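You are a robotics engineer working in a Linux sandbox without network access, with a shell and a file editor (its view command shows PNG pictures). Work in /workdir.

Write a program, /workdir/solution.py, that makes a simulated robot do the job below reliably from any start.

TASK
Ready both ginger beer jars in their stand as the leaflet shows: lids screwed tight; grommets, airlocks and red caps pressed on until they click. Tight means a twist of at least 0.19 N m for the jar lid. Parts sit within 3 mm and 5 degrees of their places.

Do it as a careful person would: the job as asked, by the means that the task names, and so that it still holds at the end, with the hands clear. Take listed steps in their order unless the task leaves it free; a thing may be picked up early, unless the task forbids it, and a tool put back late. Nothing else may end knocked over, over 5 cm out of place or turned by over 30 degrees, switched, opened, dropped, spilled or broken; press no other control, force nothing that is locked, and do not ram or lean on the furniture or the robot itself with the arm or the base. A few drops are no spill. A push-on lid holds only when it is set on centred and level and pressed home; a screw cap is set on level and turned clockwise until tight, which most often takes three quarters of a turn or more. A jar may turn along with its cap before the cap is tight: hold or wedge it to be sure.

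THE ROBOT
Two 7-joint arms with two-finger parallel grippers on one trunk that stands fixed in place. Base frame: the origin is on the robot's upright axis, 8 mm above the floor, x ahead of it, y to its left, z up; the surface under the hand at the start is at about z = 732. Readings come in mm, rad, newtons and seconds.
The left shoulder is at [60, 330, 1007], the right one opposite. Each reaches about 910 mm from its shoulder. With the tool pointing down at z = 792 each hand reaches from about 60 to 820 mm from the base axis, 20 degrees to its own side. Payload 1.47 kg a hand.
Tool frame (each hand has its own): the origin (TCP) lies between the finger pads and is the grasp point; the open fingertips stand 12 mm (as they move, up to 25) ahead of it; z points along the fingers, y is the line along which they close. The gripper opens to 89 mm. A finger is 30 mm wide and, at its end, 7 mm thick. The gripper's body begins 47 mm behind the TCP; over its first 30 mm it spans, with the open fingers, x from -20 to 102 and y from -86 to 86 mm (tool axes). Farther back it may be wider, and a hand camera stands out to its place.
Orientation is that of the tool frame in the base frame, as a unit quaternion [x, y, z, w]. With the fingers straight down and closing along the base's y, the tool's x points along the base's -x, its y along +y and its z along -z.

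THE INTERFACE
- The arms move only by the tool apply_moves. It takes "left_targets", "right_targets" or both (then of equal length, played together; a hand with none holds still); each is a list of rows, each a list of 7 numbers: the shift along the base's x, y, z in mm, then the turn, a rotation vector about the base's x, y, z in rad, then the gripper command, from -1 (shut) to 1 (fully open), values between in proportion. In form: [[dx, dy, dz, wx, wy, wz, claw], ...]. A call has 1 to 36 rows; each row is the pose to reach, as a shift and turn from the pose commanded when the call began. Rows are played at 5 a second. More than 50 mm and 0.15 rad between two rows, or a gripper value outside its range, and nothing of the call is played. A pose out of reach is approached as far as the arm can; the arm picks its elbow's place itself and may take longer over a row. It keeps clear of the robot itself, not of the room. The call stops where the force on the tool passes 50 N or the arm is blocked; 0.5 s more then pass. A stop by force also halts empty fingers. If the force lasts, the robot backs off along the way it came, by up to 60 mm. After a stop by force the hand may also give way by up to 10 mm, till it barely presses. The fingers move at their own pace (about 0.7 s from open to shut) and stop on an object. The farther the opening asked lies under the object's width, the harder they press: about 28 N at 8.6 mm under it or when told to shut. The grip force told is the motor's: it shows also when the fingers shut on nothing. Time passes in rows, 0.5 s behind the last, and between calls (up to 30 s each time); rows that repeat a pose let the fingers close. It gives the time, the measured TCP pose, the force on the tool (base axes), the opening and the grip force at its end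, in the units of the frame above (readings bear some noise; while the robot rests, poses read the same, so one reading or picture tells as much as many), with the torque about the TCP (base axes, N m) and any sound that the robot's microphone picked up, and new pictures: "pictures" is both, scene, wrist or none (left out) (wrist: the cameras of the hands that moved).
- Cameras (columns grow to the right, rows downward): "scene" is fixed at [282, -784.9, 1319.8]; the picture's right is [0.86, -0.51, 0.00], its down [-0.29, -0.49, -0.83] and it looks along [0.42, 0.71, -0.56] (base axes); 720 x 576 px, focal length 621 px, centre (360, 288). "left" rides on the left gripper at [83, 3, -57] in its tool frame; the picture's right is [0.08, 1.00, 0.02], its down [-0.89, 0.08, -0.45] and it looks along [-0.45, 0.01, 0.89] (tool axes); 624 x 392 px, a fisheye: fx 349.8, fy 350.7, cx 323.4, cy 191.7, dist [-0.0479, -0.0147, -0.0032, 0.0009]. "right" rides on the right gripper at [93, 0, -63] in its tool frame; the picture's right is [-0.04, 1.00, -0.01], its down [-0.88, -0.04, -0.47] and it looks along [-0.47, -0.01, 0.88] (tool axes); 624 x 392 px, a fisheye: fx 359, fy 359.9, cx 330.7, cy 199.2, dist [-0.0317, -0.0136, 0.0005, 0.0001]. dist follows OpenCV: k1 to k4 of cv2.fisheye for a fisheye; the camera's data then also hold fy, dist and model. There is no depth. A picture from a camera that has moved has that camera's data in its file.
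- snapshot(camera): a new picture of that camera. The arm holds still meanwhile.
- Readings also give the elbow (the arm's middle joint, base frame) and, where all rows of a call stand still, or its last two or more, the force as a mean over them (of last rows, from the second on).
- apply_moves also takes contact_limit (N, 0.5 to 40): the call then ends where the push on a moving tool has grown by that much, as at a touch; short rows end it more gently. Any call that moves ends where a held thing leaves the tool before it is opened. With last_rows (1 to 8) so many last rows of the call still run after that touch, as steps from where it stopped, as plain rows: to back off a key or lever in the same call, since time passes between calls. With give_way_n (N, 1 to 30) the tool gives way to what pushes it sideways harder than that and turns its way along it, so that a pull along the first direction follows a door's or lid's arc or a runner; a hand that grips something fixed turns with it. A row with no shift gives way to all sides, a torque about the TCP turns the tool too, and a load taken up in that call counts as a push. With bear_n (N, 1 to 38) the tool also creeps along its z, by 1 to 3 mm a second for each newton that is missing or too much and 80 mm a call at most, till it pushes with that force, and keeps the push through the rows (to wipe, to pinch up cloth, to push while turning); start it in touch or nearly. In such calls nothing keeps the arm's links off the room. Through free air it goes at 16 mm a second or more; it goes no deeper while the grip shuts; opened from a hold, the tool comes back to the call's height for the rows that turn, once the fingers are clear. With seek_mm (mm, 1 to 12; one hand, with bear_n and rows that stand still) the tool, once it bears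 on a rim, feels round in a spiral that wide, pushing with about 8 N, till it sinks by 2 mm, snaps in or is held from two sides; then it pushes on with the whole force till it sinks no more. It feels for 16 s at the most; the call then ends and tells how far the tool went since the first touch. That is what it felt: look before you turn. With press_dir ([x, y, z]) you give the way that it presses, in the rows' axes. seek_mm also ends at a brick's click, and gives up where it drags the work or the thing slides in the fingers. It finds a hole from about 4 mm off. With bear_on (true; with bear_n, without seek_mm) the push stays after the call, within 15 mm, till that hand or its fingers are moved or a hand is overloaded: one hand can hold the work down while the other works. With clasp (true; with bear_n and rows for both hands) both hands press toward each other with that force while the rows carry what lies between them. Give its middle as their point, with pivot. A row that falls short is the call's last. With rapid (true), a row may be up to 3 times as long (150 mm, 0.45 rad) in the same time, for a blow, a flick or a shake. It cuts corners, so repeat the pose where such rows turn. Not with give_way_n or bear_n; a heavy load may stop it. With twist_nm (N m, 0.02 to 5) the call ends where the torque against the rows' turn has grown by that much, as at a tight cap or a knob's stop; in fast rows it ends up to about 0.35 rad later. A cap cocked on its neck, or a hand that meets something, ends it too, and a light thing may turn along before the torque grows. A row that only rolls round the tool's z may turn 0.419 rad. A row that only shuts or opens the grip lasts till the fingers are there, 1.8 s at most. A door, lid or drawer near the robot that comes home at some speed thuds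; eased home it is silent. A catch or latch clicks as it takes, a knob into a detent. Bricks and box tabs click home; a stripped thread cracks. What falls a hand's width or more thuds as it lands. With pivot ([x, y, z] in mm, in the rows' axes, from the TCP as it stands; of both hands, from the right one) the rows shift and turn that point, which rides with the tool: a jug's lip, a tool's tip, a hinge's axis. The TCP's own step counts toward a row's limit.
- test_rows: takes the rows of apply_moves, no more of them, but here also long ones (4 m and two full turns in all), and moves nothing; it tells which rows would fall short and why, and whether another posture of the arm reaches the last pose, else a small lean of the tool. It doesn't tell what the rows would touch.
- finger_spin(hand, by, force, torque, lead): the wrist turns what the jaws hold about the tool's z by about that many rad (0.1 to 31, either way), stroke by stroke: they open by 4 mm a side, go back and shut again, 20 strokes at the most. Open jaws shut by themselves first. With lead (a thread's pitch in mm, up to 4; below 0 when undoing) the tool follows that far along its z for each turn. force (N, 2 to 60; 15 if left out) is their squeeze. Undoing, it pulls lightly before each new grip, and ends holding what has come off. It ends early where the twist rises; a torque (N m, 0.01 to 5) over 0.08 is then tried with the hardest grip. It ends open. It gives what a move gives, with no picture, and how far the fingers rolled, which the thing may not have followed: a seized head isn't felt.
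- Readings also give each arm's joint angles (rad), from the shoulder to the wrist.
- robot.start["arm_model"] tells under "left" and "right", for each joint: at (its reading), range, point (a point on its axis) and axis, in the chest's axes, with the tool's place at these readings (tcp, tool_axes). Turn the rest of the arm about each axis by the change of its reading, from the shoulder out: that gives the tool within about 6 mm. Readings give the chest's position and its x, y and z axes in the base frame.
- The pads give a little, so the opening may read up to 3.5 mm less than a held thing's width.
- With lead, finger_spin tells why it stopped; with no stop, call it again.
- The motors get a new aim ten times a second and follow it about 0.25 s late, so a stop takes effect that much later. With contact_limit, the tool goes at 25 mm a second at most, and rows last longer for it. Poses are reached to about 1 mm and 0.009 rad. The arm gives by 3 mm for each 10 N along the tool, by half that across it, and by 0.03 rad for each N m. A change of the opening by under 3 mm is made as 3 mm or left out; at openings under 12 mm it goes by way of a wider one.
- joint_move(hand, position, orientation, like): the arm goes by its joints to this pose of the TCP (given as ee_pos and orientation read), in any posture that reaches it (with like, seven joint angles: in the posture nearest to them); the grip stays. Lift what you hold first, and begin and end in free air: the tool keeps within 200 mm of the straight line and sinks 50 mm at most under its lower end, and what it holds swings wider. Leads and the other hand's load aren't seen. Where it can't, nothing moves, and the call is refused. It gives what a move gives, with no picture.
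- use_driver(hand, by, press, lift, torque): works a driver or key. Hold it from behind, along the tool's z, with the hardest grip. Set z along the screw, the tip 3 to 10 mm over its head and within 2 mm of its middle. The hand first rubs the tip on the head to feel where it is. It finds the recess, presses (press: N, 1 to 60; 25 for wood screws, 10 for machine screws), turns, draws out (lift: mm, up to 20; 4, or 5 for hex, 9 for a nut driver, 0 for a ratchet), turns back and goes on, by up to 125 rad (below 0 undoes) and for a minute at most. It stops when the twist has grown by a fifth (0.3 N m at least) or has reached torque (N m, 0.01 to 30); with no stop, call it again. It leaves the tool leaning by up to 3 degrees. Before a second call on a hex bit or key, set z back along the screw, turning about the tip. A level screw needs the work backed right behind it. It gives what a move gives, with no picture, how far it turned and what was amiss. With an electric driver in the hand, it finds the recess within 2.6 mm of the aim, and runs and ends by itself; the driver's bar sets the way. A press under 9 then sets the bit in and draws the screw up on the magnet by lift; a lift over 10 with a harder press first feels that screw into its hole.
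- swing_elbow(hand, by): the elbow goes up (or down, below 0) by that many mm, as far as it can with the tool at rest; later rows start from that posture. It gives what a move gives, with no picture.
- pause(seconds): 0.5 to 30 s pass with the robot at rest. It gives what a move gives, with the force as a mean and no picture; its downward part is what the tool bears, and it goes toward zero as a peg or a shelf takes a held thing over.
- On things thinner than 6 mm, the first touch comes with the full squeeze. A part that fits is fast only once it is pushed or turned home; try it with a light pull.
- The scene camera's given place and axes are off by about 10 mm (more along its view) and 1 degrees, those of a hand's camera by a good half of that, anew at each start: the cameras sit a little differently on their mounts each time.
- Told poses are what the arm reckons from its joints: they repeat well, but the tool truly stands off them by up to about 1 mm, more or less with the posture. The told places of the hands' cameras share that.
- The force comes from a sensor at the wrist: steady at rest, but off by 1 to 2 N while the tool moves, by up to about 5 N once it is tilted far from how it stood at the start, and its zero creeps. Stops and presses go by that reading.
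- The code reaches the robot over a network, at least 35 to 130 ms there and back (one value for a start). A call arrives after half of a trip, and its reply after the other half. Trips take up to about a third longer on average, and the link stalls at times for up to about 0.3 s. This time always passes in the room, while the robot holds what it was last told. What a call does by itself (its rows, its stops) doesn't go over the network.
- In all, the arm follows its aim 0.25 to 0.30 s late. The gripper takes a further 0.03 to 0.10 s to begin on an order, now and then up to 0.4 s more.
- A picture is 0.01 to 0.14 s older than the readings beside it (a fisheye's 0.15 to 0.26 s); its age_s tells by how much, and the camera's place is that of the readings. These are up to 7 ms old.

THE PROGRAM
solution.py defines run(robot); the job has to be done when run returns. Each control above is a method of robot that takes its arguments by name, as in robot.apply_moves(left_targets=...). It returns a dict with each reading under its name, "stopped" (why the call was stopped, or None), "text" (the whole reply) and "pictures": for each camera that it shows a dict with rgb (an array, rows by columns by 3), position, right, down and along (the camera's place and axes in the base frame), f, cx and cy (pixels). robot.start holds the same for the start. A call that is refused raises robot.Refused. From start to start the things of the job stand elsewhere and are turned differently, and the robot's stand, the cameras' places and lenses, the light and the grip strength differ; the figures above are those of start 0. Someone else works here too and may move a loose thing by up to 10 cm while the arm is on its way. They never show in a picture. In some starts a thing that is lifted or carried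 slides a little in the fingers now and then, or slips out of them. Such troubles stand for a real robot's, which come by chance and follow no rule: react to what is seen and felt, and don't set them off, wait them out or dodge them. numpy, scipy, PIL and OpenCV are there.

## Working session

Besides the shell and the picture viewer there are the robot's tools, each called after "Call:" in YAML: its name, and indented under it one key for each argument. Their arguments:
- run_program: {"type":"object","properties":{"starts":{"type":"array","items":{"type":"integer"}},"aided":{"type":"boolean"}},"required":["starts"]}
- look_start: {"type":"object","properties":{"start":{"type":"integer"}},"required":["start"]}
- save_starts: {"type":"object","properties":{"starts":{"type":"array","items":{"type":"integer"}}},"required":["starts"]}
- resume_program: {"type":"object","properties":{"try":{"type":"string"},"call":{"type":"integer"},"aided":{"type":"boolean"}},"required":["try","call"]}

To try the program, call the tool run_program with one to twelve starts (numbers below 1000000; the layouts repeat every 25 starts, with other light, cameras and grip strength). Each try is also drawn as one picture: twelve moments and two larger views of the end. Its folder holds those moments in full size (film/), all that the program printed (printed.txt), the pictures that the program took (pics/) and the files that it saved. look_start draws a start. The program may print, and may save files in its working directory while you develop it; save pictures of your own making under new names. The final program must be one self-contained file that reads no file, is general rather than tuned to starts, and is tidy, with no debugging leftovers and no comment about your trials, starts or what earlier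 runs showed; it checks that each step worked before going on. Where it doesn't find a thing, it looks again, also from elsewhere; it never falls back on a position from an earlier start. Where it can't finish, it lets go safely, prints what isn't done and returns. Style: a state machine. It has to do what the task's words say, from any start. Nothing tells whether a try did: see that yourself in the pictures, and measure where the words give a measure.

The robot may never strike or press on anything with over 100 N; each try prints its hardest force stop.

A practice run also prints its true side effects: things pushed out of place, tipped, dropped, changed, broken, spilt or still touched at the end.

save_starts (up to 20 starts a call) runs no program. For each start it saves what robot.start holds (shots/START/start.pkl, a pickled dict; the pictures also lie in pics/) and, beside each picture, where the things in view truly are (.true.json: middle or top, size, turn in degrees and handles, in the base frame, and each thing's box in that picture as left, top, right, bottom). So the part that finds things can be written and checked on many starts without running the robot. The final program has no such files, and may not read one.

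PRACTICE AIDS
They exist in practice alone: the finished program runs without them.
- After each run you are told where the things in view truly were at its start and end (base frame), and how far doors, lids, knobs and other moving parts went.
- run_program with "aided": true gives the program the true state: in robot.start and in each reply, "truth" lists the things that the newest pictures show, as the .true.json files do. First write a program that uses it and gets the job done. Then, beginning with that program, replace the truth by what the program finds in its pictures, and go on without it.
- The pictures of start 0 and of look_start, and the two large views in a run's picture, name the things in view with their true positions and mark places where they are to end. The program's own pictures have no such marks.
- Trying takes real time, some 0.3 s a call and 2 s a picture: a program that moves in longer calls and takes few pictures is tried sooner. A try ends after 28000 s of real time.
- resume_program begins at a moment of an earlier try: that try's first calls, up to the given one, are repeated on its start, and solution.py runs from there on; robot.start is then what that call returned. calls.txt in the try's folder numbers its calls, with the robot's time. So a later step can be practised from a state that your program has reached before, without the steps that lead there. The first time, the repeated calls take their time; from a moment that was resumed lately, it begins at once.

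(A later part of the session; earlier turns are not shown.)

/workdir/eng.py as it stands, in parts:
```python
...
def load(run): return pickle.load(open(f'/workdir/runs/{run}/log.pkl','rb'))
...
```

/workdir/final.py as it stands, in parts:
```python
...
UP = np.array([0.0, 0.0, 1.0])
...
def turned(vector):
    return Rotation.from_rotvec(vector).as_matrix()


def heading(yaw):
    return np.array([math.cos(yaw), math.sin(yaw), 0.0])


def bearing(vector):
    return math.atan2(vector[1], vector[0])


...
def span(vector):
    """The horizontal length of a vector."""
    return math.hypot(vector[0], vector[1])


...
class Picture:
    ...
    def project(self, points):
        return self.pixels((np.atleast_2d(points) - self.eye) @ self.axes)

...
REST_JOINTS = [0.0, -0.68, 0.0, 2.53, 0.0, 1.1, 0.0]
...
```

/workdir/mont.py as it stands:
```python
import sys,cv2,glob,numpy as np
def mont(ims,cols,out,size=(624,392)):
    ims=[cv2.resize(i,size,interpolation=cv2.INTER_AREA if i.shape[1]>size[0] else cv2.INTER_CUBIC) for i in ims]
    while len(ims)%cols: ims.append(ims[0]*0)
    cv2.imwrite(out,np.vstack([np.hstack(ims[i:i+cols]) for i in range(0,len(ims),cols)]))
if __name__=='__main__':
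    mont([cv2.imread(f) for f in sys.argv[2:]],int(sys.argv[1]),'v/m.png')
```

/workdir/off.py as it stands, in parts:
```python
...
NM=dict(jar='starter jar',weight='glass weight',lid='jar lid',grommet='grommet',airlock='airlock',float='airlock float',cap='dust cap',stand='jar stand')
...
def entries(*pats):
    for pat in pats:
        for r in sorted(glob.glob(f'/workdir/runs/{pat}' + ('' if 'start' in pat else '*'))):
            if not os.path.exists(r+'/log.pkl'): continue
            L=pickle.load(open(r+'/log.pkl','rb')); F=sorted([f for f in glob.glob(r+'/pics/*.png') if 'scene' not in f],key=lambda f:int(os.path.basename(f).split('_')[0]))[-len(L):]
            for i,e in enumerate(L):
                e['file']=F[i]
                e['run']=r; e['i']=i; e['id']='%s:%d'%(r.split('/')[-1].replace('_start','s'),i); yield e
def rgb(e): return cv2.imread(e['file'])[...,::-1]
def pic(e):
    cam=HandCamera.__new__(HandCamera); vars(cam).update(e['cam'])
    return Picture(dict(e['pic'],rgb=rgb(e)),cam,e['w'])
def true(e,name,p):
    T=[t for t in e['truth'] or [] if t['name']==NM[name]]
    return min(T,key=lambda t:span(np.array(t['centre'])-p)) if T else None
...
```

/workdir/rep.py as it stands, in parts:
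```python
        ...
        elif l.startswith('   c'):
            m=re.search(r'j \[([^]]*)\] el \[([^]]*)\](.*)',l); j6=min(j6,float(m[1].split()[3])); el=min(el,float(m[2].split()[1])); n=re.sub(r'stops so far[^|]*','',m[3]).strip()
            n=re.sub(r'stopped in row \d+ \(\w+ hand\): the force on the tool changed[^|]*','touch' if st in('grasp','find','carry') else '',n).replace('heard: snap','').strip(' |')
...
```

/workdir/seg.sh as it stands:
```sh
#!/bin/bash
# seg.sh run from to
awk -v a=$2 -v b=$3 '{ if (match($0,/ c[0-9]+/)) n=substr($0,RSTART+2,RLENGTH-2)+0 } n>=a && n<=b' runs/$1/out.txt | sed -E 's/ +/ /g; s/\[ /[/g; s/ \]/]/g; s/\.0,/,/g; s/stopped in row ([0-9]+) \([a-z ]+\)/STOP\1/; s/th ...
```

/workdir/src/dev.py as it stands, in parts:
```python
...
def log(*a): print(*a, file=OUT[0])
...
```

View /workdir/start0/pics/000_scene.png

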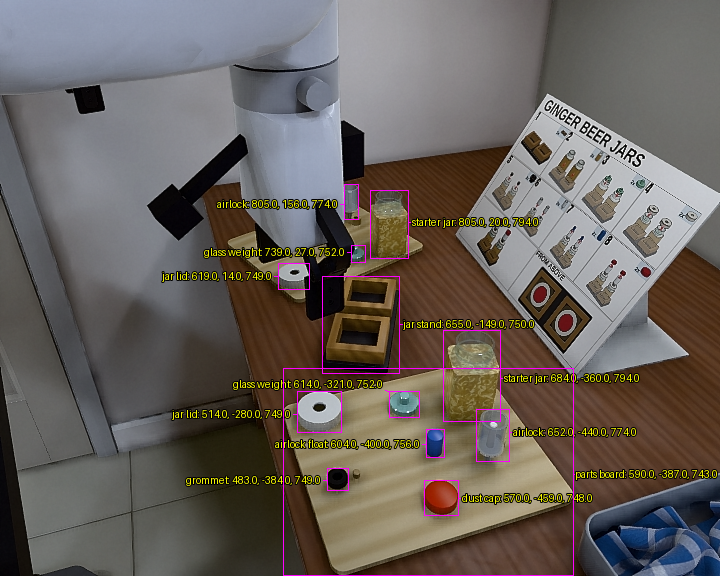

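View /workdir/runs/015_start33/film.png

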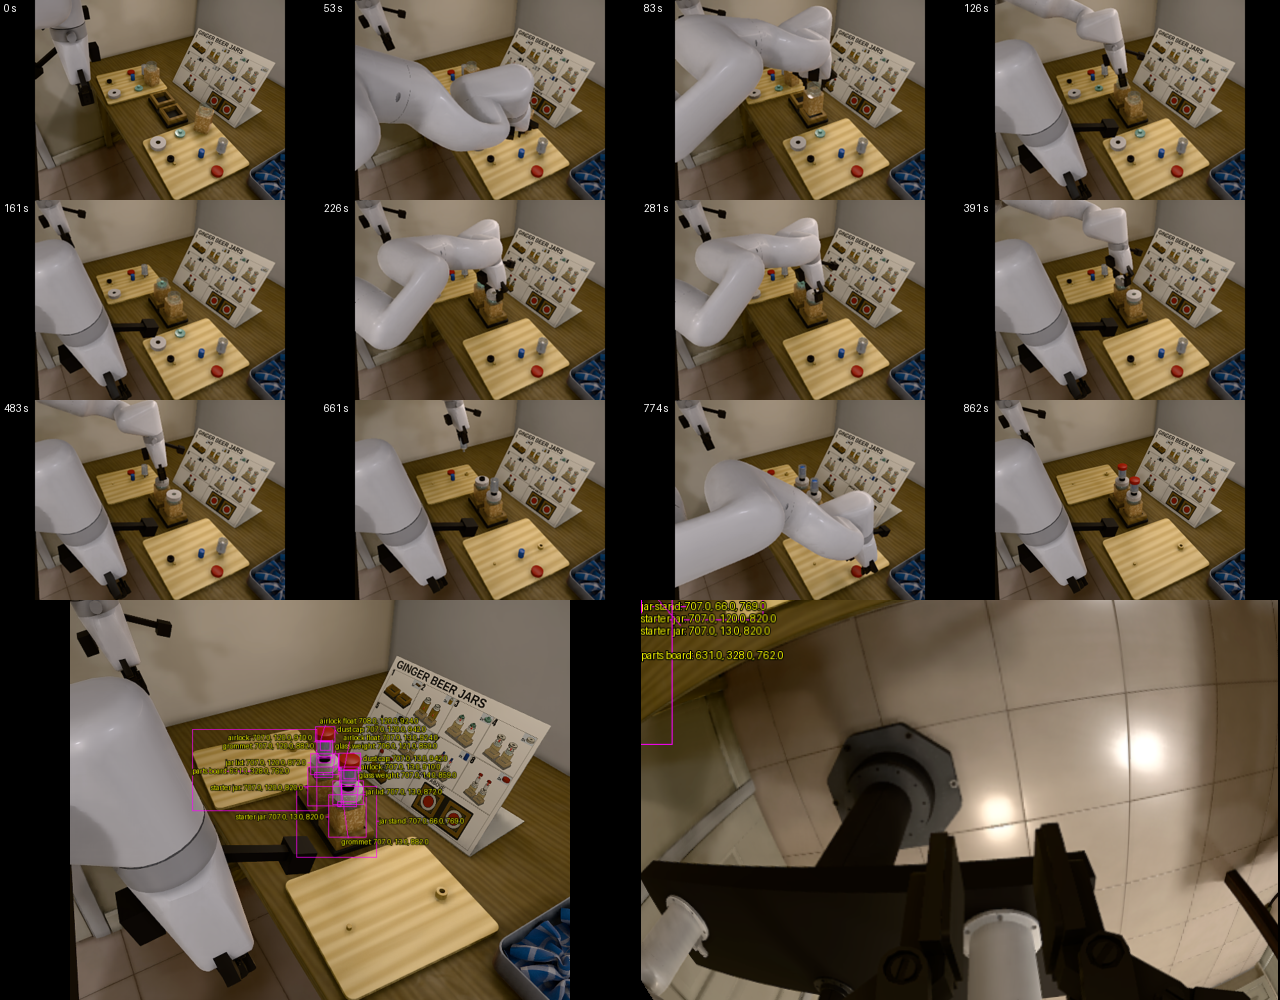

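```bash
cd /workdir && grep -n "leant\|blocked" runs/01[3-5]*/out.txt | cut -c1-330; ls shots shots/8 shots/8/pics; python -c "
import json
for c in ['scene','left','right']:
    for t in json.load(open('/workdir/shots/8/pics/000_%s.true.json'%c)): print(c,t)
" | cut -c1-220 | head -30
```

```text
runs/014_start24/out.txt:419:   c215 l 4 [691.4  37.7 910.9] F [ 1.1 -0.6 -2.4] T [0.09, 0.1, 0.01] w 66.1 0.2 j [ 0.7 -0.3  0.2  0.9] el [ 204. 1207.] stops so far: 1 | stopped in row 4 (left hand): the arm was blocked (hand on the other arm); the commanded pose is now the measured one
runs/015_start33/out.txt:2:   c1 l 29 [ 405.1  247.9 1046.9] F [0.  0.4 0. ] T [-0.05, 0.01, 0.0] w 88.8 0.1 j [-0.7 -0.8 -0.4  1.4] el [ 484. 1261.] the left forearm leant on something, up to 42 N | hardest press of base, trunk or arm so far: 39 N | stops so far: 1 | stopped in row 13 (left hand): the arm was blocked (forearm o
runs/015_start33/out.txt:3:   c2 l 0 [ 404.2  249.6 1048.9] F [ 0.1  0.1 -0.8] T [-0.02, 0.02, 0.0] w 88.8 0.0 j [-0.6 -0.7 -0.3  1.4] el [ 474. 1267.] the left forearm leant on something, up to 53 N | hardest press of base, trunk or arm so far: 41 N | stops so far: 2 | stopped (left hand): the arm was blocked (forearm on someth
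shots:
0
1
10
11
12
13
14
15
16
17
18
19
2
20
21
22
23
24
3
4
5
6
7
8
9

shots/8:
pics
start.pkl

shots/8/pics:
000_left.json
000_left.png
000_left.true.json
000_right.json
000_right.png
000_right.true.json
000_scene.json
000_scene.png
000_scene.true.json
scene time_s
scene things
left time_s
left things
right time_s
right things
```

```bash
cd /workdir && cat > b1.py <<'E'
from off import *
def chain(S,h,q):
    m=S['arm_model'][h]; P=[np.array(p) for p in m['point']]+[np.array(m['tcp'])]; R=np.array(m['tool_axes']).T
    P.append(P[-1]+R@[130,0,-70])
    for i in range(6,-1,-1):
        T=turned(np.array(m['axis'][i])*(q[i]-m['at'][i])); c=np.array(m['point'][i]); P=P[:i+1]+[c+T@(p-c) for p in P[i+1:]]; R=T@R
    return np.array(P)+S['chest position'],R
SS=[pickle.load(open(f'shots/{i}/start.pkl','rb')) for i in range(25)]
def frame(S):
    c=S['pictures']['scene']; return np.array(c['position']),bearing(c['along'])
p8,a8=frame(SS[8]); import json
t=[t for t in json.load(open('shots/8/pics/000_scene.true.json'))['things']]
print([(x['name'],x['centre'],x['yaw']) for x in t if x['name'] not in NM.values() or x['name']=='jar stand'])
if __name__=='__main__':
  for i,S in enumerate(SS):
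    p,a=frame(S); R=turned((a-a8)*UP); w=p+R@(np.array([100,540,0])-p8); n=R@heading(math.pi/2)
    out=[]
    for h in('left','right'):
        q0=np.array(S[h+'_joint angles']); C=np.array([chain(S,h,q0+(REST_JOINTS-q0)*f)[0] for f in np.linspace(0,1,20)])
        out+=[q0,'el',C[0,3,1].round(),'wall',((w-C[0])@n).min().round(),((w-C)@n).min().round(),'zmin',C[:,-2:,2].min().round()] if h=='left' else [C[0,3,1].round(),np.array(S[h+'_ee_pos']).round()]
    print(i,'rot %.0f'%math.degrees(a-a8),'sh %.0f'%((w-[60,330,0])@n),np.array(S['left_ee_pos']).round(),*out)
E
python b1.py
```

```text
[('jar stand', [707.0, 66.0, 769.0], -90.0), ('parts board', [631.0, 328.0, 762.0], -90.0)]
0 rot -20 sh 115 [ 377.  107. 1067.] [ 0.9 -0.3 -0.2  2.1 -0.1  1.4 -2.5] el 371.0 wall 69.0 -36.0 zmin 1020.0 -532.0 [ 456. -377. 1030.]
1 rot -148 sh 1276 [ 456.   82. 1031.] [ 0.4 -0.   0.1  1.9  0.   1.3 -2.6] el 307.0 wall 855.0 855.0 zmin 1020.0 -540.0 [ 433. -368. 1039.]
2 rot -123 sh 1225 [ 352.  171. 1102.] [ 1.  -0.5 -0.4  2.1 -0.2  1.5 -2.4] el 434.0 wall 894.0 810.0 zmin 1020.0 -366.0 [ 440. -142. 1056.]
3 rot -32 sh 143 [606. 213. 986.] [-0.2  0.3  0.5  1.6 -0.1  1.2 -2.8] el 332.0 wall -46.0 -91.0 zmin 986.0 -481.0 [ 380. -265. 1066.]
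4 rot -11 sh 429 [ 411.  212. 1067.] [ 1.2 -0.5 -0.7  2.1 -0.3  1.5 -2.5] el 447.0 wall 303.0 303.0 zmin 1020.0 -325.0 [ 448. -115. 1045.]
5 rot -133 sh 1270 [ 429.  174. 1021.] [ 1.3 -0.4 -0.8  2.1 -0.3  1.3 -2.5] el 409.0 wall 894.0 869.0 zmin 1020.0 -391.0 [ 431. -169. 1052.]
6 rot -38 sh 968 [ 411.  213. 1057.] [ 1.2 -0.5 -0.7  2.1 -0.3  1.4 -2.5] el 449.0 wall 843.0 694.0 zmin 1020.0 -416.0 [ 420. -195. 1056.]
7 rot -13 sh 235 [ 447.  121. 1039.] [ 0.7 -0.1 -0.2  2.  -0.   1.3 -2.6] el 330.0 wall 218.0 133.0 zmin 1020.0 -497.0 [ 411. -214. 1058.]
8 rot 0 sh 210 [ 415.  204. 1046.] [ 1.2 -0.5 -0.7  2.1 -0.3  1.4 -2.5] el 441.0 wall 78.0 78.0 zmin 1020.0 -370.0 [ 439. -146. 1058.]
9 rot 15 sh 113 [ 411.  214. 1080.] [ 1.6 -0.7 -0.9  2.  -0.5  1.6 -2.3] el 499.0 wall -73.0 -80.0 zmin 1020.0 -326.0 [ 448. -116. 1049.]
10 rot -2 sh -35 [ 450.  247. 1016.] [ 0.6 -0.3 -0.4  2.2 -0.1  1.2 -2.8] el 366.0 wall -80.0 -82.0 zmin 1017.0 -373.0 [ 485. -624. 1012.]
11 rot -18 sh 256 [ 410.  215. 1035.] [ 1.2 -0.5 -0.7  2.2 -0.4  1.4 -2.5] el 452.0 wall 135.0 122.0 zmin 1020.0 -336.0 [ 445. -129.  995.]
12 rot -26 sh -1 [ 424.  187. 1051.] [ 1.3 -0.4 -0.7  2.1 -0.3  1.4 -2.5] el 421.0 wall -88.0 -196.0 zmin 1020.0 -497.0 [ 407. -219. 1097.]
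13 rot -29 sh 158 [ 446.  127. 1013.] [ 0.8 -0.1 -0.3  2.1 -0.   1.2 -2.6] el 335.0 wall 146.0 -54.0 zmin 1013.0 -468.0 [ 391. -247. 1048.]
14 rot -20 sh 153 [ 380.   96. 1071.] [ 0.8 -0.3 -0.2  2.  -0.1  1.4 -2.5] el 360.0 wall 114.0 2.0 zmin 1020.0 -496.0 [ 434. -230. 1028.]
15 rot -16 sh 224 [ 412.  211. 1068.] [ 1.2 -0.5 -0.7  2.1 -0.3  1.5 -2.5] el 445.0 wall 105.0 100.0 zmin 1020.0 -319.0 [ 352. -604. 1008.]
16 rot -8 sh -19 [ 390.  248. 1099.] [ 1.5 -0.8 -0.8  2.1 -0.5  1.7 -2.3] el 518.0 wall -225.0 -225.0 zmin 1020.0 -302.0 [ 387. -561. 1087.]
17 rot -15 sh 105 [ 458.   66. 1000.] [ 0.4  0.   0.1  1.9  0.   1.2 -2.6] el 301.0 wall 105.0 -14.0 zmin 1000.0 -496.0 [ 475. -297. 1037.]
18 rot -167 sh 1246 [462.  30. 997.] [ 0.4  0.1  0.2  1.9 -0.   1.2 -2.5] el 288.0 wall 866.0 866.0 zmin 997.0 -157.0 [ 373. -356. 1088.]
19 rot -8 sh 369 [ 439.  147. 1018.] [ 0.8 -0.2 -0.4  2.1 -0.1  1.2 -2.6] el 351.0 wall 329.0 311.0 zmin 1019.0 -477.0 [ 444. -211. 1033.]
20 rot -26 sh 363 [ 386.   64. 1073.] [ 0.6 -0.2  0.   1.9  0.   1.4 -2.5] el 332.0 wall 353.0 166.0 zmin 1020.0 -531.0 [ 416. -315. 1054.]
21 rot -3 sh 174 [ 386.  255. 1063.] [ 1.2 -0.7 -0.7  2.2 -0.4  1.5 -2.5] el 486.0 wall 5.0 5.0 zmin 1020.0 -385.0 [ 434. -162. 1031.]
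22 rot -13 sh 418 [433. 230. 996.] [ 0.4 -0.3 -0.1  2.3 -0.   1.2 -2.9] el 349.0 wall 405.0 320.0 zmin 996.0 -311.0 [ 454.  -92. 1013.]
23 rot -131 sh 1524 [ 503.   25. 1078.] [ 0.2  0.2  0.4  1.5 -0.1  1.5 -2.5] el 282.0 wall 990.0 990.0 zmin 1020.0 -517.0 [ 430. -284. 1047.]
24 rot -133 sh 1197 [ 419.  195. 1051.] [ 1.3 -0.5 -0.7  2.1 -0.3  1.4 -2.5] el 432.0 wall 844.0 805.0 zmin 1020.0 -488.0 [ 414. -207. 1080.]
```

```bash
cd /workdir && cat > b2.py <<'E'
from b1 import *
for i,S in enumerate(SS):
    out=[]; CC={}
    for h,s in(('left',1),('right',-1)):
        q0=np.array(S[h+'_joint angles']); C=np.array([chain(S,h,q0+(REST_JOINTS-q0)*f)[0] for f in np.linspace(0,1,20)]); CC[h]=C
        out+=[h,'j7 %.1f'%q0[6],'y0',(s*C[0,2:,1]).max().round(),'max arm',(s*C[:,2:-1,1]).max().round(),'cam',(s*C[:,-1,1]).max().round()]
    d=np.linalg.norm(CC['left'][:,4:,None]-CC['right'][0,4:],axis=-1).min()
    print(i,*out,'sep %.0f'%d)
mont([cv2.imread(f'shots/{i}/pics/000_scene.png') for i in range(25)],5,'v/m.png',(300,240))
E
python b2.py; grep -h "^   c[0-9]* l " runs/01[45]*/out.txt | sed -E 's/.*el \[ *([0-9-]+)\..*/\1/' | sort -n | tail -12 | tr '\n' ' '
```

```text
[('jar stand', [707.0, 66.0, 769.0], -90.0), ('parts board', [631.0, 328.0, 762.0], -90.0)]
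0 left j7 -2.5 y0 401.0 max arm 403.0 cam 330.0 right j7 -2.6 y0 539.0 max arm 539.0 cam 377.0 sep 451
1 left j7 -2.6 y0 335.0 max arm 352.0 cam 330.0 right j7 -2.6 y0 548.0 max arm 548.0 cam 368.0 sep 434
2 left j7 -2.4 y0 460.0 max arm 460.0 cam 330.0 right j7 -2.6 y0 391.0 max arm 405.0 cam 330.0 sep 248
3 left j7 -2.8 y0 347.0 max arm 347.0 cam 330.0 right j7 -2.5 y0 496.0 max arm 496.0 cam 330.0 sep 415
4 left j7 -2.5 y0 469.0 max arm 469.0 cam 330.0 right j7 -2.6 y0 351.0 max arm 366.0 cam 330.0 sep 255
5 left j7 -2.5 y0 433.0 max arm 436.0 cam 330.0 right j7 -2.6 y0 415.0 max arm 420.0 cam 330.0 sep 294
6 left j7 -2.5 y0 470.0 max arm 470.0 cam 330.0 right j7 -2.5 y0 438.0 max arm 438.0 cam 330.0 sep 338
7 left j7 -2.6 y0 355.0 max arm 369.0 cam 330.0 right j7 -2.3 y0 521.0 max arm 521.0 cam 330.0 sep 310
8 left j7 -2.5 y0 462.0 max arm 462.0 cam 330.0 right j7 -2.6 y0 395.0 max arm 407.0 cam 330.0 sep 284
9 left j7 -2.3 y0 525.0 max arm 525.0 cam 330.0 right j7 -2.6 y0 352.0 max arm 367.0 cam 330.0 sep 258
10 left j7 -2.8 y0 378.0 max arm 380.0 cam 330.0 right j7 2.5 y0 623.0 max arm 623.0 cam 631.0 sep 756
11 left j7 -2.5 y0 472.0 max arm 472.0 cam 330.0 right j7 -2.6 y0 361.0 max arm 379.0 cam 330.0 sep 276
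12 left j7 -2.5 y0 445.0 max arm 445.0 cam 330.0 right j7 -2.3 y0 523.0 max arm 523.0 cam 330.0 sep 349
13 left j7 -2.6 y0 360.0 max arm 377.0 cam 330.0 right j7 -2.5 y0 484.0 max arm 484.0 cam 330.0 sep 344
14 left j7 -2.5 y0 391.0 max arm 395.0 cam 330.0 right j7 -2.4 y0 517.0 max arm 517.0 cam 330.0 sep 297
15 left j7 -2.5 y0 467.0 max arm 467.0 cam 330.0 right j7 2.4 y0 604.0 max arm 604.0 cam 625.0 sep 702
16 left j7 -2.3 y0 540.0 max arm 540.0 cam 330.0 right j7 2.5 y0 561.0 max arm 561.0 cam 591.0 sep 682
17 left j7 -2.6 y0 330.0 max arm 351.0 cam 330.0 right j7 -2.5 y0 513.0 max arm 513.0 cam 330.0 sep 350
18 left j7 -2.5 y0 319.0 max arm 348.0 cam 330.0 right j7 2.6 y0 357.0 max arm 360.0 cam 486.0 sep 382
19 left j7 -2.6 y0 375.0 max arm 386.0 cam 330.0 right j7 -2.4 y0 501.0 max arm 501.0 cam 330.0 sep 320
20 left j7 -2.5 y0 364.0 max arm 373.0 cam 330.0 right j7 -2.5 y0 544.0 max arm 544.0 cam 330.0 sep 360
21 left j7 -2.5 y0 503.0 max arm 503.0 cam 330.0 right j7 -2.6 y0 409.0 max arm 416.0 cam 330.0 sep 322
22 left j7 -2.9 y0 362.0 max arm 362.0 cam 330.0 right j7 -2.6 y0 338.0 max arm 354.0 cam 330.0 sep 247
23 left j7 -2.5 y0 315.0 max arm 338.0 cam 330.0 right j7 -2.5 y0 534.0 max arm 534.0 cam 330.0 sep 306
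24 left j7 -2.5 y0 454.0 max arm 454.0 cam 330.0 right j7 -2.3 y0 514.0 max arm 514.0 cam 330.0 sep 343
434 434 441 442 448 459 459 460 463 463 474 484 
```

View /workdir/v/m.png

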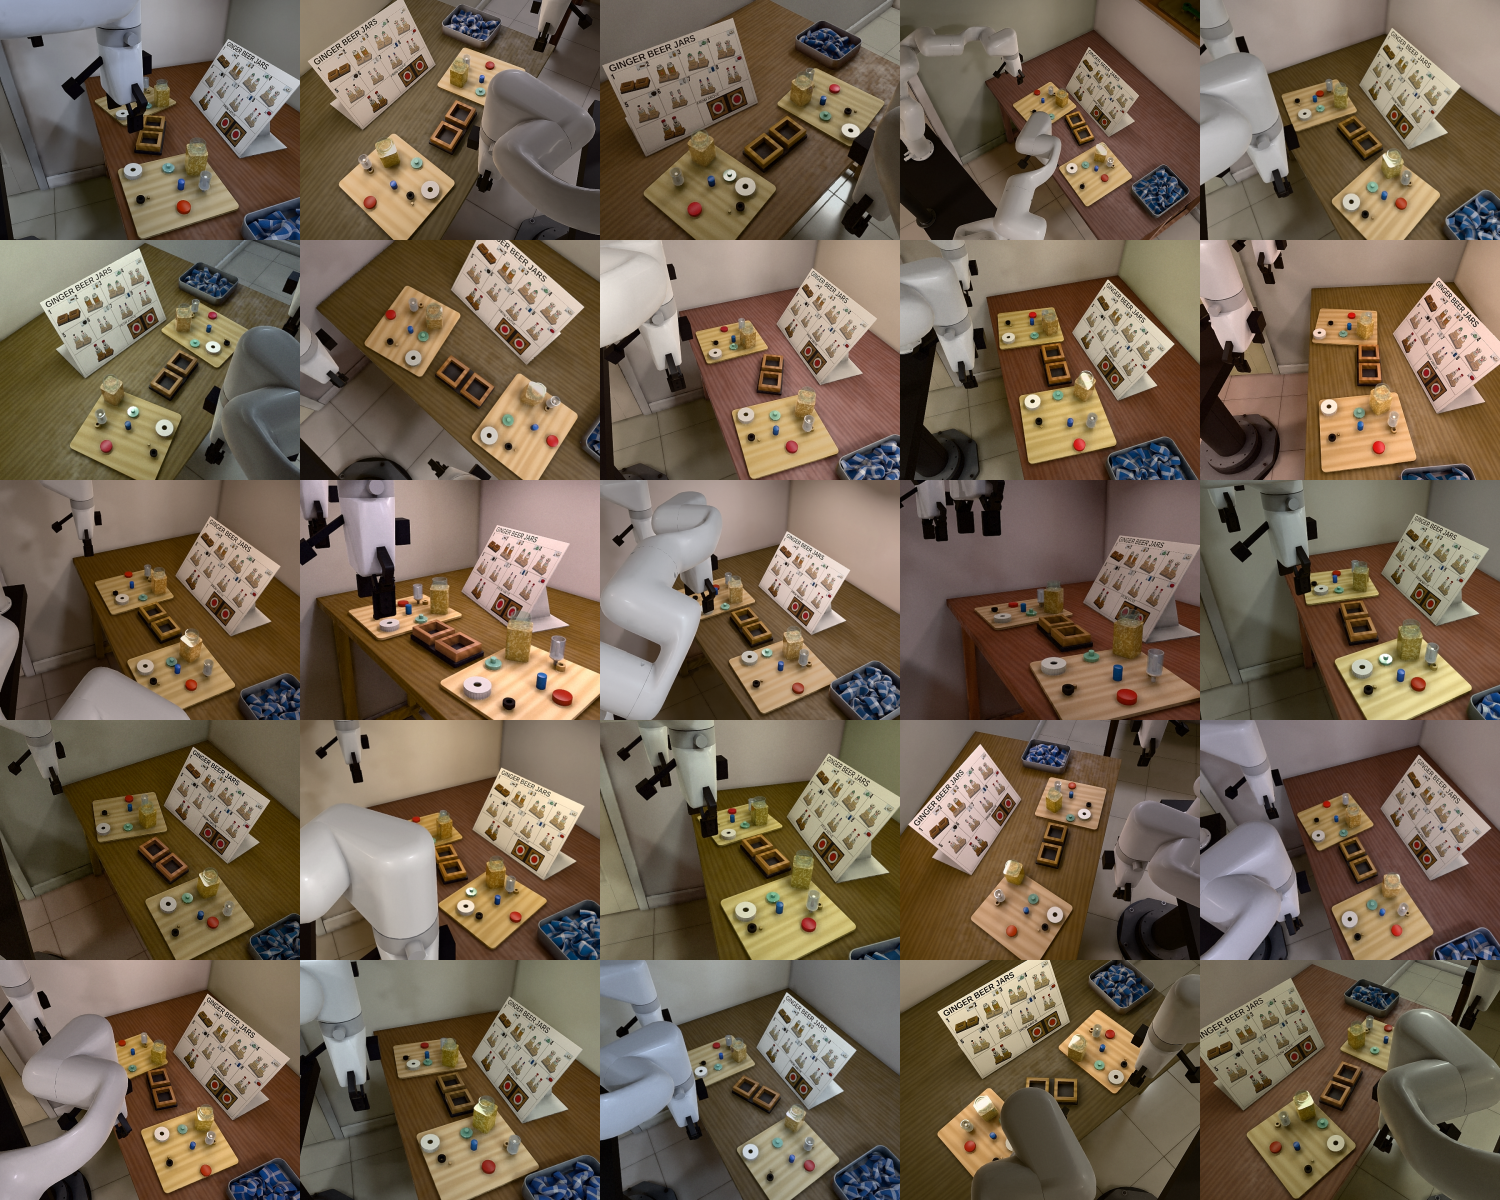

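```bash
cd /workdir && cat > b3.py <<'E'
from off import *
import json,re
for i in range(25):
    T=sum([json.load(open(f'shots/{i}/pics/000_{c}.true.json'))['things'] for c in('scene','left','right')],[])
    B=sorted([t for t in T if t['name']=='parts board'],key=lambda t:-t['centre'][1]); st=[t for t in T if t['name']=='jar stand']
    R=[r for r in glob.glob('runs/01[345]_start*') if int(r.split('start')[1])%25==i]; out=[]
    for r in R:
        L=pickle.load(open(r+'/log.pkl','rb')); TT=sum([e['truth'] for e in L[:12]],[])
        B=sorted(B+[t for t in TT if t['name']=='parts board'],key=lambda t:-t['centre'][1]); st+=[t for t in TT if t['name']=='jar stand']
        E=[(float(m[2]),m[1]) for m in re.finditer(r'c(\d+) l .* el \[ *(\d+)',open(r+'/out.txt').read()) if int(m[1])>2]
        out.append(max(E) if E else None)
    if len(B)<2 or B[0]['centre'][1]-B[-1]['centre'][1]<100: print(i,[b['centre'] for b in B],st and st[0]['centre'],st and st[0]['yaw']); continue
    a,b=np.array(B[0]['centre']),np.array(B[-1]['centre']); n=(a-b)/span(a-b); w=a+212*n
    print(i,a,B[0]['yaw'],B[0]['size'],'rot %.0f'%(math.degrees(bearing(n))-90),'wall y at x=100: %.0f'%(w[1]+(w[0]-100)*n[0]/n[1]),'x=400: %.0f'%(w[1]+(w[0]-400)*n[0]/n[1]),out)
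E
python b3.py
```

```text
0 [[590.0, -387.0, 743.0], [590.0, -387.0, 743.0], [590.0, -387.0, 743.0]] [655.0, -149.0, 750.0] -128.0
1 [717. 123. 757.] -108.0 [247.0, 287.0, 23.0] rot -12 wall y at x=100: 477 x=400: 410 [(367.0, '9')]
2 [702. 237. 757.] -82.0 [239.0, 277.0, 22.0] rot -3 wall y at x=100: 481 x=400: 465 [(376.0, '548')]
3 [[715.0, 117.0, 741.0], [715.0, 117.0, 741.0], [715.0, 117.0, 741.0]] [750.0, -123.0, 748.0] -110.0
4 [669. 363. 744.] -90.0 [239.0, 277.0, 22.0] rot 6 wall y at x=100: 512 x=400: 546 [(394.0, '15'), (392.0, '84')]
5 [687. 200. 747.] -78.0 [232.0, 269.0, 21.0] rot 2 wall y at x=100: 395 x=400: 404 [(350.0, '10')]
6 [698. 253. 743.] -79.0 [243.0, 282.0, 22.0] rot -1 wall y at x=100: 475 x=400: 470 [(433.0, '608')]
7 [694. 210. 755.] -93.0 [236.0, 273.0, 22.0] rot -2 wall y at x=100: 447 x=400: 435 [(384.0, '515')]
8 [631. 328. 762.] -90.0 [256.0, 297.0, 24.0] rot 7 wall y at x=100: 479 x=400: 514 [(434.0, '16')]
9 [629. 363. 748.] -88.0 [245.0, 284.0, 23.0] rot 13 wall y at x=100: 462 x=400: 529 [(417.0, '684'), (356.0, '357'), (442.0, '15')]
10 [620. 320. 749.] -79.0 [238.0, 276.0, 22.0] rot 8 wall y at x=100: 463 x=400: 504 [(347.0, '516')]
11 [[755.0, -144.0, 759.0], [755.0, -144.0, 759.0], [755.0, -144.0, 759.0]] [674.0, 88.0, 766.0] -79.0
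12 [693. 205. 759.] -97.0 [254.0, 294.0, 23.0] rot -5 wall y at x=100: 471 x=400: 444 [(369.0, '11'), (392.0, '9')]
13 [[718.0, 108.0, 742.0], [718.0, 108.0, 742.0], [718.0, 108.0, 742.0]] [683.0, -147.0, 749.0] -108.0
14 [732. 129. 752.] -109.0 [240.0, 278.0, 22.0] rot -11 wall y at x=100: 466 x=400: 409 [(380.0, '507')]
15 [[679.0, 265.0, 747.0], [679.0, 265.0, 747.0], [679.0, 265.0, 747.0]] [692.0, -12.0, 754.0] -79.0
16 [622. 343. 755.] -83.0 [240.0, 278.0, 22.0] rot 13 wall y at x=100: 444 x=400: 511 [(463.0, '498')]
17 [727. 108. 754.] -87.0 [239.0, 277.0, 22.0] rot -9 wall y at x=100: 426 x=400: 377 [(363.0, '9')]
18 [[741.0, 71.0, 751.0], [741.0, 71.0, 751.0], [741.0, 71.0, 751.0]] [645.0, -202.0, 758.0] -102.0
19 [662. 239. 757.] -78.0 [237.0, 275.0, 22.0] rot 3 wall y at x=100: 420 x=400: 437 [(359.0, '84'), (355.0, '541')]
20 [704.  93. 748.] -99.0 [237.0, 274.0, 22.0] rot -9 wall y at x=100: 403 x=400: 356 [(421.0, '788'), (407.0, '657')]
21 [653. 342. 753.] -89.0 [251.0, 291.0, 23.0] rot 5 wall y at x=100: 504 x=400: 532 [(388.0, '297'), (339.0, '11')]
22 [632. 334. 753.] -83.0 [231.0, 268.0, 21.0] rot 9 wall y at x=100: 466 x=400: 513 [(308.0, '7'), (347.0, '58')]
23 [[584.0, -428.0, 748.0], [584.0, -428.0, 748.0], [584.0, -428.0, 748.0]] [641.0, -178.0, 755.0] -144.0
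24 [689. 253. 759.] -102.0 [238.0, 276.0, 22.0] rot 1 wall y at x=100: 455 x=400: 460 [(441.0, '509')]
```

```bash
cd /workdir && ./seg.sh 014_start16 492 512 1 | grep -v "search\|refine\|pic" | sed -E 's/ F .* j / j /' | cut -c1-150; ./seg.sh 014_start34 4 18 1 | grep -v "search\|refine\|pic" | sed -E 's/ F .* j / j /' | cut -c1-150
```

```text
 c492 l 9 [567. 434.6 974.4] j [0.2 -2.2 0.3 0.5] el [290. 1300.] 
STATE left cap grasp c493 t760
 c494 l 5 [617.6 441.8 974.2] j [-0.3 -2.1 -0.3 0.9] el [413. 1278.] 
 c495 l 10 [617.8 440.7 815.1] j [-0.6 -2.4 -0.7 0.6] el [459. 1235.] 
 c497 l 11 [618.7 441.6 783.] j [-0.6 -2.5 -0.7 0.5] el [463. 1222.] 
 c498 l 2 [618.8 441.6 783.1] j [-0.6 -2.5 -0.7 0.5] el [463. 1222.] 
STATE left cap lift c498 t773
 c500 l 10 [618.5 441.7 969.9] j [-0.3 -2.1 -0.3 0.9] el [416. 1276.] 
STATE left cap carry c500 t776
 c501 l 15 [607.9 159.2 970.2] j [-0.4 -2. -0.5 1.] el [379. 1268.] 
HELD left cap err [0.6 0.2 -0.1] tt 0
STATE left cap set c502 t779
 c503 l 7 [655.6 144.4 961.3] j [-0.6 -2.1 -0.6 1.] el [377. 1235.] 
 c504 l 14 [655.9 144.6 948.1] j [-0.6 -2.2 -0.6 1.] el [376. 1234.] STOP13: touch
SETZ cap 0.6
 c505 l 1 [655.9 144.6 948.1] j [-0.6 -2.2 -0.6 1.] el [376. 1234.] 
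 c506 l 2 [655.9 144.5 948.1] j [-0.6 -2.2 -0.6 1.] el [376. 1234.] 
STATE left cap check c506 t786
 c507 l 4 [655.9 144.9 974.] j [-0.6 -2.1 -0.6 1.1] el [375. 1238.] 
 c508 l 5 [627.8 153.3 988.5] j [-0.5 -2. -0.5 1.] el [379. 1258.] 
STATE left cap press c509 t789
 c510 l 8 [669.1 139.6 965.5] j [-0.7 -2.2 -0.6 1.2] el [369. 1219.] 
 c511 l 10 [669.1 140.1 956.6] j [-0.7 -2.2 -0.6 1.1] el [371. 1217.] STOP9: touch
 c512 l 1 [668.7 140.2 956.6] j [-0.7 -2.2 -0.6 1.1] el [371. 1218.] 
 c5 l 10 [686.4 351.3 1057.3] j [0.2 -0.2 0.1 0.8] el [325. 1286.] 
 c7 l 7 [578.9 371.1 940.4] j [0. -0.2 0. 0.7] el [333. 1298.] 
 c9 l 10 [556.6 380.8 937.4] j [-0. -0.3 0.5 0.7] el [342. 1302.] 
 c11 l 8 [613.7 300.7 917.6] j [0.1 -0.2 0.1 0.3] el [319. 1293.] 
 c13 l 5 [510.6 283.1 912.1] j [-0.2 -0.2 -0.1 0.5] el [338. 1304.] 
CAL share 0.85 z 745.6 s 0.977 [-3.5 -2.1 -0.1] [517, 286, 755.0] y-152 t0 [747, 762.0]
 c15 l 6 [388.2 330.1 1022.3] j [-0.7 -0.2 -0.1 1.1] el [374. 1264.] 
 c16 r 10 [578. -161.8 1054.4] j [-0.1 -0.1 -0. 0.7] el [-326. 1304.] 
 c18 r 7 [742.4 -152.1 1054.7] j [0.5 -0.1 0.1 0.9] el [-274. 1245.] 
```

```bash
cd /workdir && cat > b4.py <<'E'
from off import *
ims=[]; seen=Counter()
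for e in entries('015_start20','015_start21','015_start34','014_start21'):
    for t in e['truth'] or []:
        if t['tilt']>30 and t['name'] in NM.values():
            c=np.array(t['centre'],float); d=np.array(e['pic']['position'])-c
            if np.linalg.norm(d)>(330 if 'jar' in t['name'] else 230): continue
            P=pic(e); u=P.project(c)[0]
            if not(40<u[0]<584 and 40<u[1]<300): continue
            k=(e['run'],t['name'],tuple((c/10).round()),tuple((d/60).round()))
            if seen[k] or seen[k[:2]]>5: continue
            seen[k]+=1; seen[k[:2]]+=1; s=int(350*max(t['size'])*1.7/np.linalg.norm(d))
            im=cv2.resize(cv2.getRectSubPix(rgb(e)[...,::-1].copy(),(s,s),tuple(map(float,u))),(180,180),interpolation=cv2.INTER_CUBIC)
            cv2.putText(im,e['id']+' t%d'%t['tilt'],(3,12),0,.4,(0,255,255),1); ims.append(im)
print(len(ims),t); mont(ims[:35],7,'v/m.png',(180,180))
E
python b4.py
```

```text
Traceback (most recent call last):
  File "/workdir/b4.py", line 5, in <module>
    if t['tilt']>30 and t['name'] in NM.values():
       ~^^^^^^^^
KeyError: 'tilt'
```

View /workdir/v/m.png

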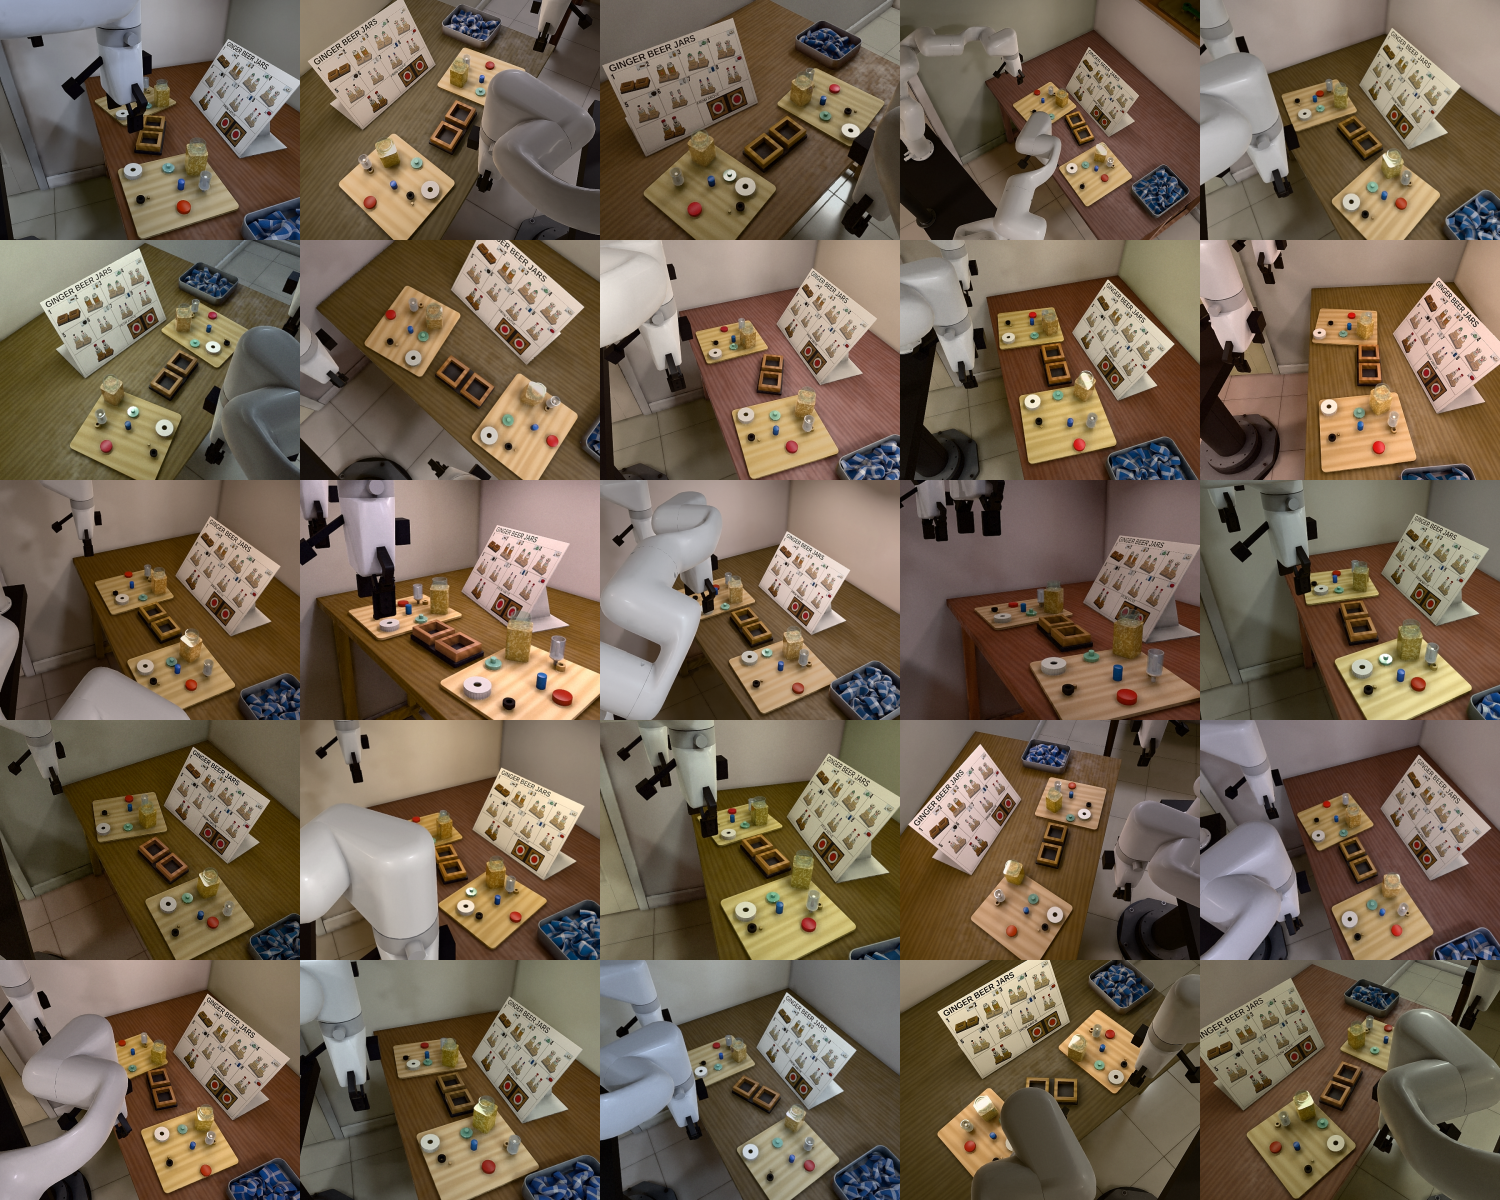

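```bash
cd /workdir && rm v/m.png && sed -i "s/if t\['tilt'\]>30/if t.get('tilt',0)>30/" b4.py && python b4.py
```

```text
22 {'name': 'parts board', 'centre': [701.0, -182.0, 753.0], 'size': [251.0, 291.0, 23.0], 'yaw': -81.0, 'tilt': 0, 'foot_top_z': [742.0, 765.0]}
```

View /workdir/v/m.png

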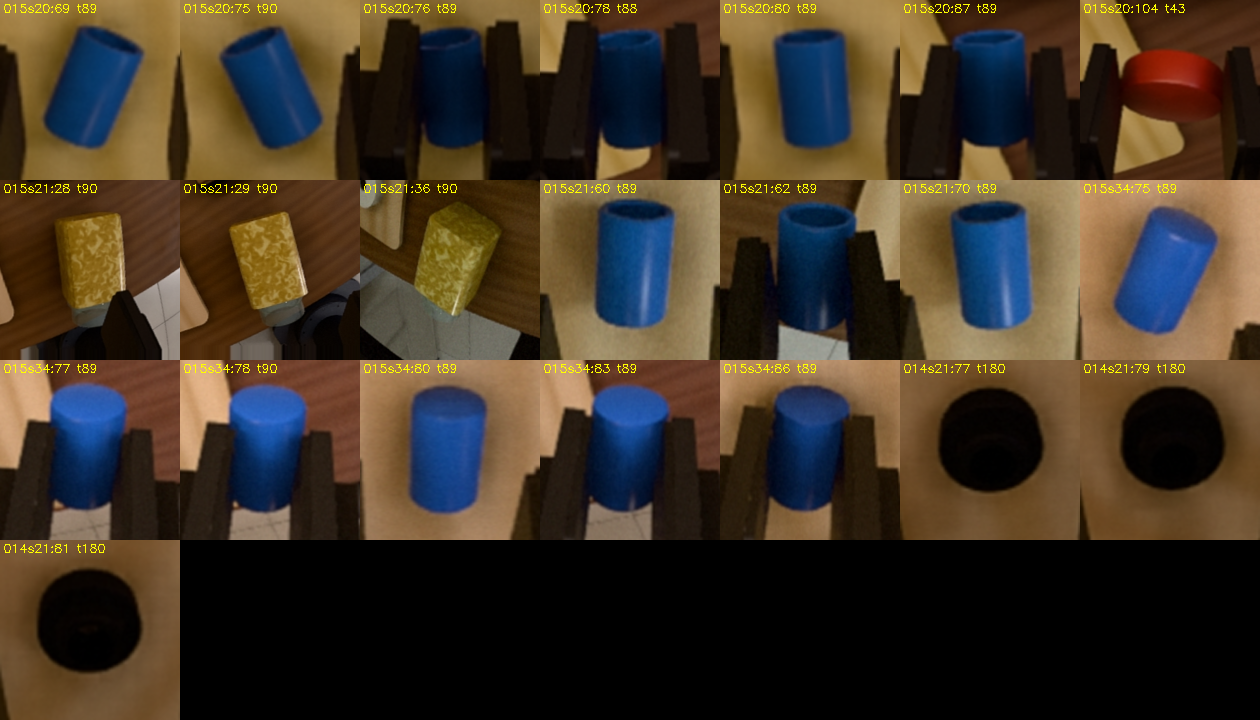

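```bash
cd /workdir && for r in 013_start1 014_start12 014_start16 014_start20 014_start21 014_start34 015_start12 015_start20 015_start21 015_start30 015_start34; do echo == $r; grep -v "search\|refine\|  pic" runs/$r/out.txt | grep -B4 "STATE.*look_round" | grep -B3 -A1 "held thing" | sed -E 's/ +/ /g; s/ F .* w / w /; s/ j \[[^]]*\] el \[[^]]*\]//; s/stops so far[^|]*//; s/; the commanded.*//; s/\((left|right) hand\)//' | grep -v "^--" | cut -c1-170 | tail -n 10; done
```

```text
== 013_start1
== 014_start12
== 014_start16
STATE right cap lift c449 t695
 c451 r 10 [ 763. -227.4 969.1] w 36.3 28.2 
STATE right cap carry c451 t698
 c452 r 15 [ 724.7 -166.3 969.3] w 0.0 20.9 heard: thud | stopped in row 5 : the held thing left the tool
STATE right cap look_round c452 t699
== 014_start20
== 014_start21
 c232 r 12 [755.9 -97.8 873.2] w 60.9 0.0 
 c233 r 2 [756.1 -97.9 873.3] w 46.8 28.2 
STATE right jar lift c233 t411
 c235 r 5 [755.8 -97.9 940.3] w 19.1 2.8 stopped in row 5 : the held thing left the tool
STATE right jar look_round c235 t413
 c570 l 3 [698.3 121.6 912.1] w 22.5 17.0 
 c571 l 15 [698.4 121.5 908.9] w 22.5 16.4 | stopped in row 7 : the force on the tool changed by as much as was asked
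STATE left grommet put_back c571 t959
 c572 l 20 [563.4 314. 916.4] w 18.1 0.0 heard: thud | | stopped in row 13 : the held thing left the tool
STATE left grommet look_round c572 t962
== 014_start34
== 015_start12
STATE right cap lift c471 t751
 c473 r 10 [ 629.8 -412. 984.4] w 37.9 27.4 
STATE right cap carry c473 t754
 c474 r 14 [ 632.3 -275.5 984.6] w 0.0 22.4 heard: thud | stopped in row 7 : the held thing left the tool
STATE right cap look_round c474 t756
== 015_start20
 c426 l 10 [718.3 99.5 795.6] w 31.3 0.0 
 c427 l 2 [718.2 99.5 795.5] w 18.9 27.9 
STATE left float lift c427 t688
 c429 l 10 [717.8 99.4 981.1] w 0.0 20.0 heard: thud | stopped in row 10 : the held thing left the tool
STATE left float look_round c429 t692
== 015_start21
STATE left jar lift c58 t118
 c60 l 5 [731.8 261.8 953.8] w 47.7 27.9 
STATE left jar carry c60 t119
 c61 l 11 [660.6 149.5 954.6] w 22.1 2.7 stopped in row 11 : the held thing left the tool
STATE left jar look_round c61 t122
STATE right float lift c279 t450
 c281 r 10 [ 698.2 -176.1 997.1] w 19.9 27.8 
STATE right float carry c281 t452
 c282 r 10 [681.6 -92.7 996.9] w 0.0 22.7 heard: thud | stopped in row 5 : the held thing left the tool
STATE right float look_round c282 t454
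== 015_start30
 c72 l 12 [791.5 137.8 860. ] w 56.8 0.1 
 c73 l 2 [791.7 138.2 860.3] w 44.4 28.3 
STATE left jar lift c73 t133
 c75 l 5 [791.7 137.3 944.3] w 0.0 20.4 stopped in row 5 : the held thing left the tool
STATE left jar look_round c75 t135
 c499 l 10 [687.3 190.2 791.6] w 30.4 0.1 
 c500 l 2 [687.3 190.1 791.7] w 18.0 27.9 
STATE left float lift c500 t770
 c502 l 10 [687.3 190.7 902.3] w 0.0 19.8 stopped in row 7 : the held thing left the tool
STATE left float look_round c502 t772
== 015_start34
 c486 l 10 [605.7 302.6 793.7] w 31.5 0.0 
 c487 l 2 [605.7 302.6 793.8] w 19.2 28.2 
STATE left float lift c487 t745
 c489 l 10 [605.6 302.8 970.7] w 0.0 22.5 heard: thud | stopped in row 10 : the held thing left the tool
STATE left float look_round c489 t747
 c633 l 11 [623.7 296.5 784. ] w 32.1 0.0 
 c634 l 2 [623.7 296.5 784.1] w 17.7 27.7 
STATE left float lift c634 t989
 c636 l 11 [623.8 296.2 926.6] w 0.0 21.9 heard: thud | stopped in row 8 : the held thing left the tool
STATE left float look_round c636 t991
```

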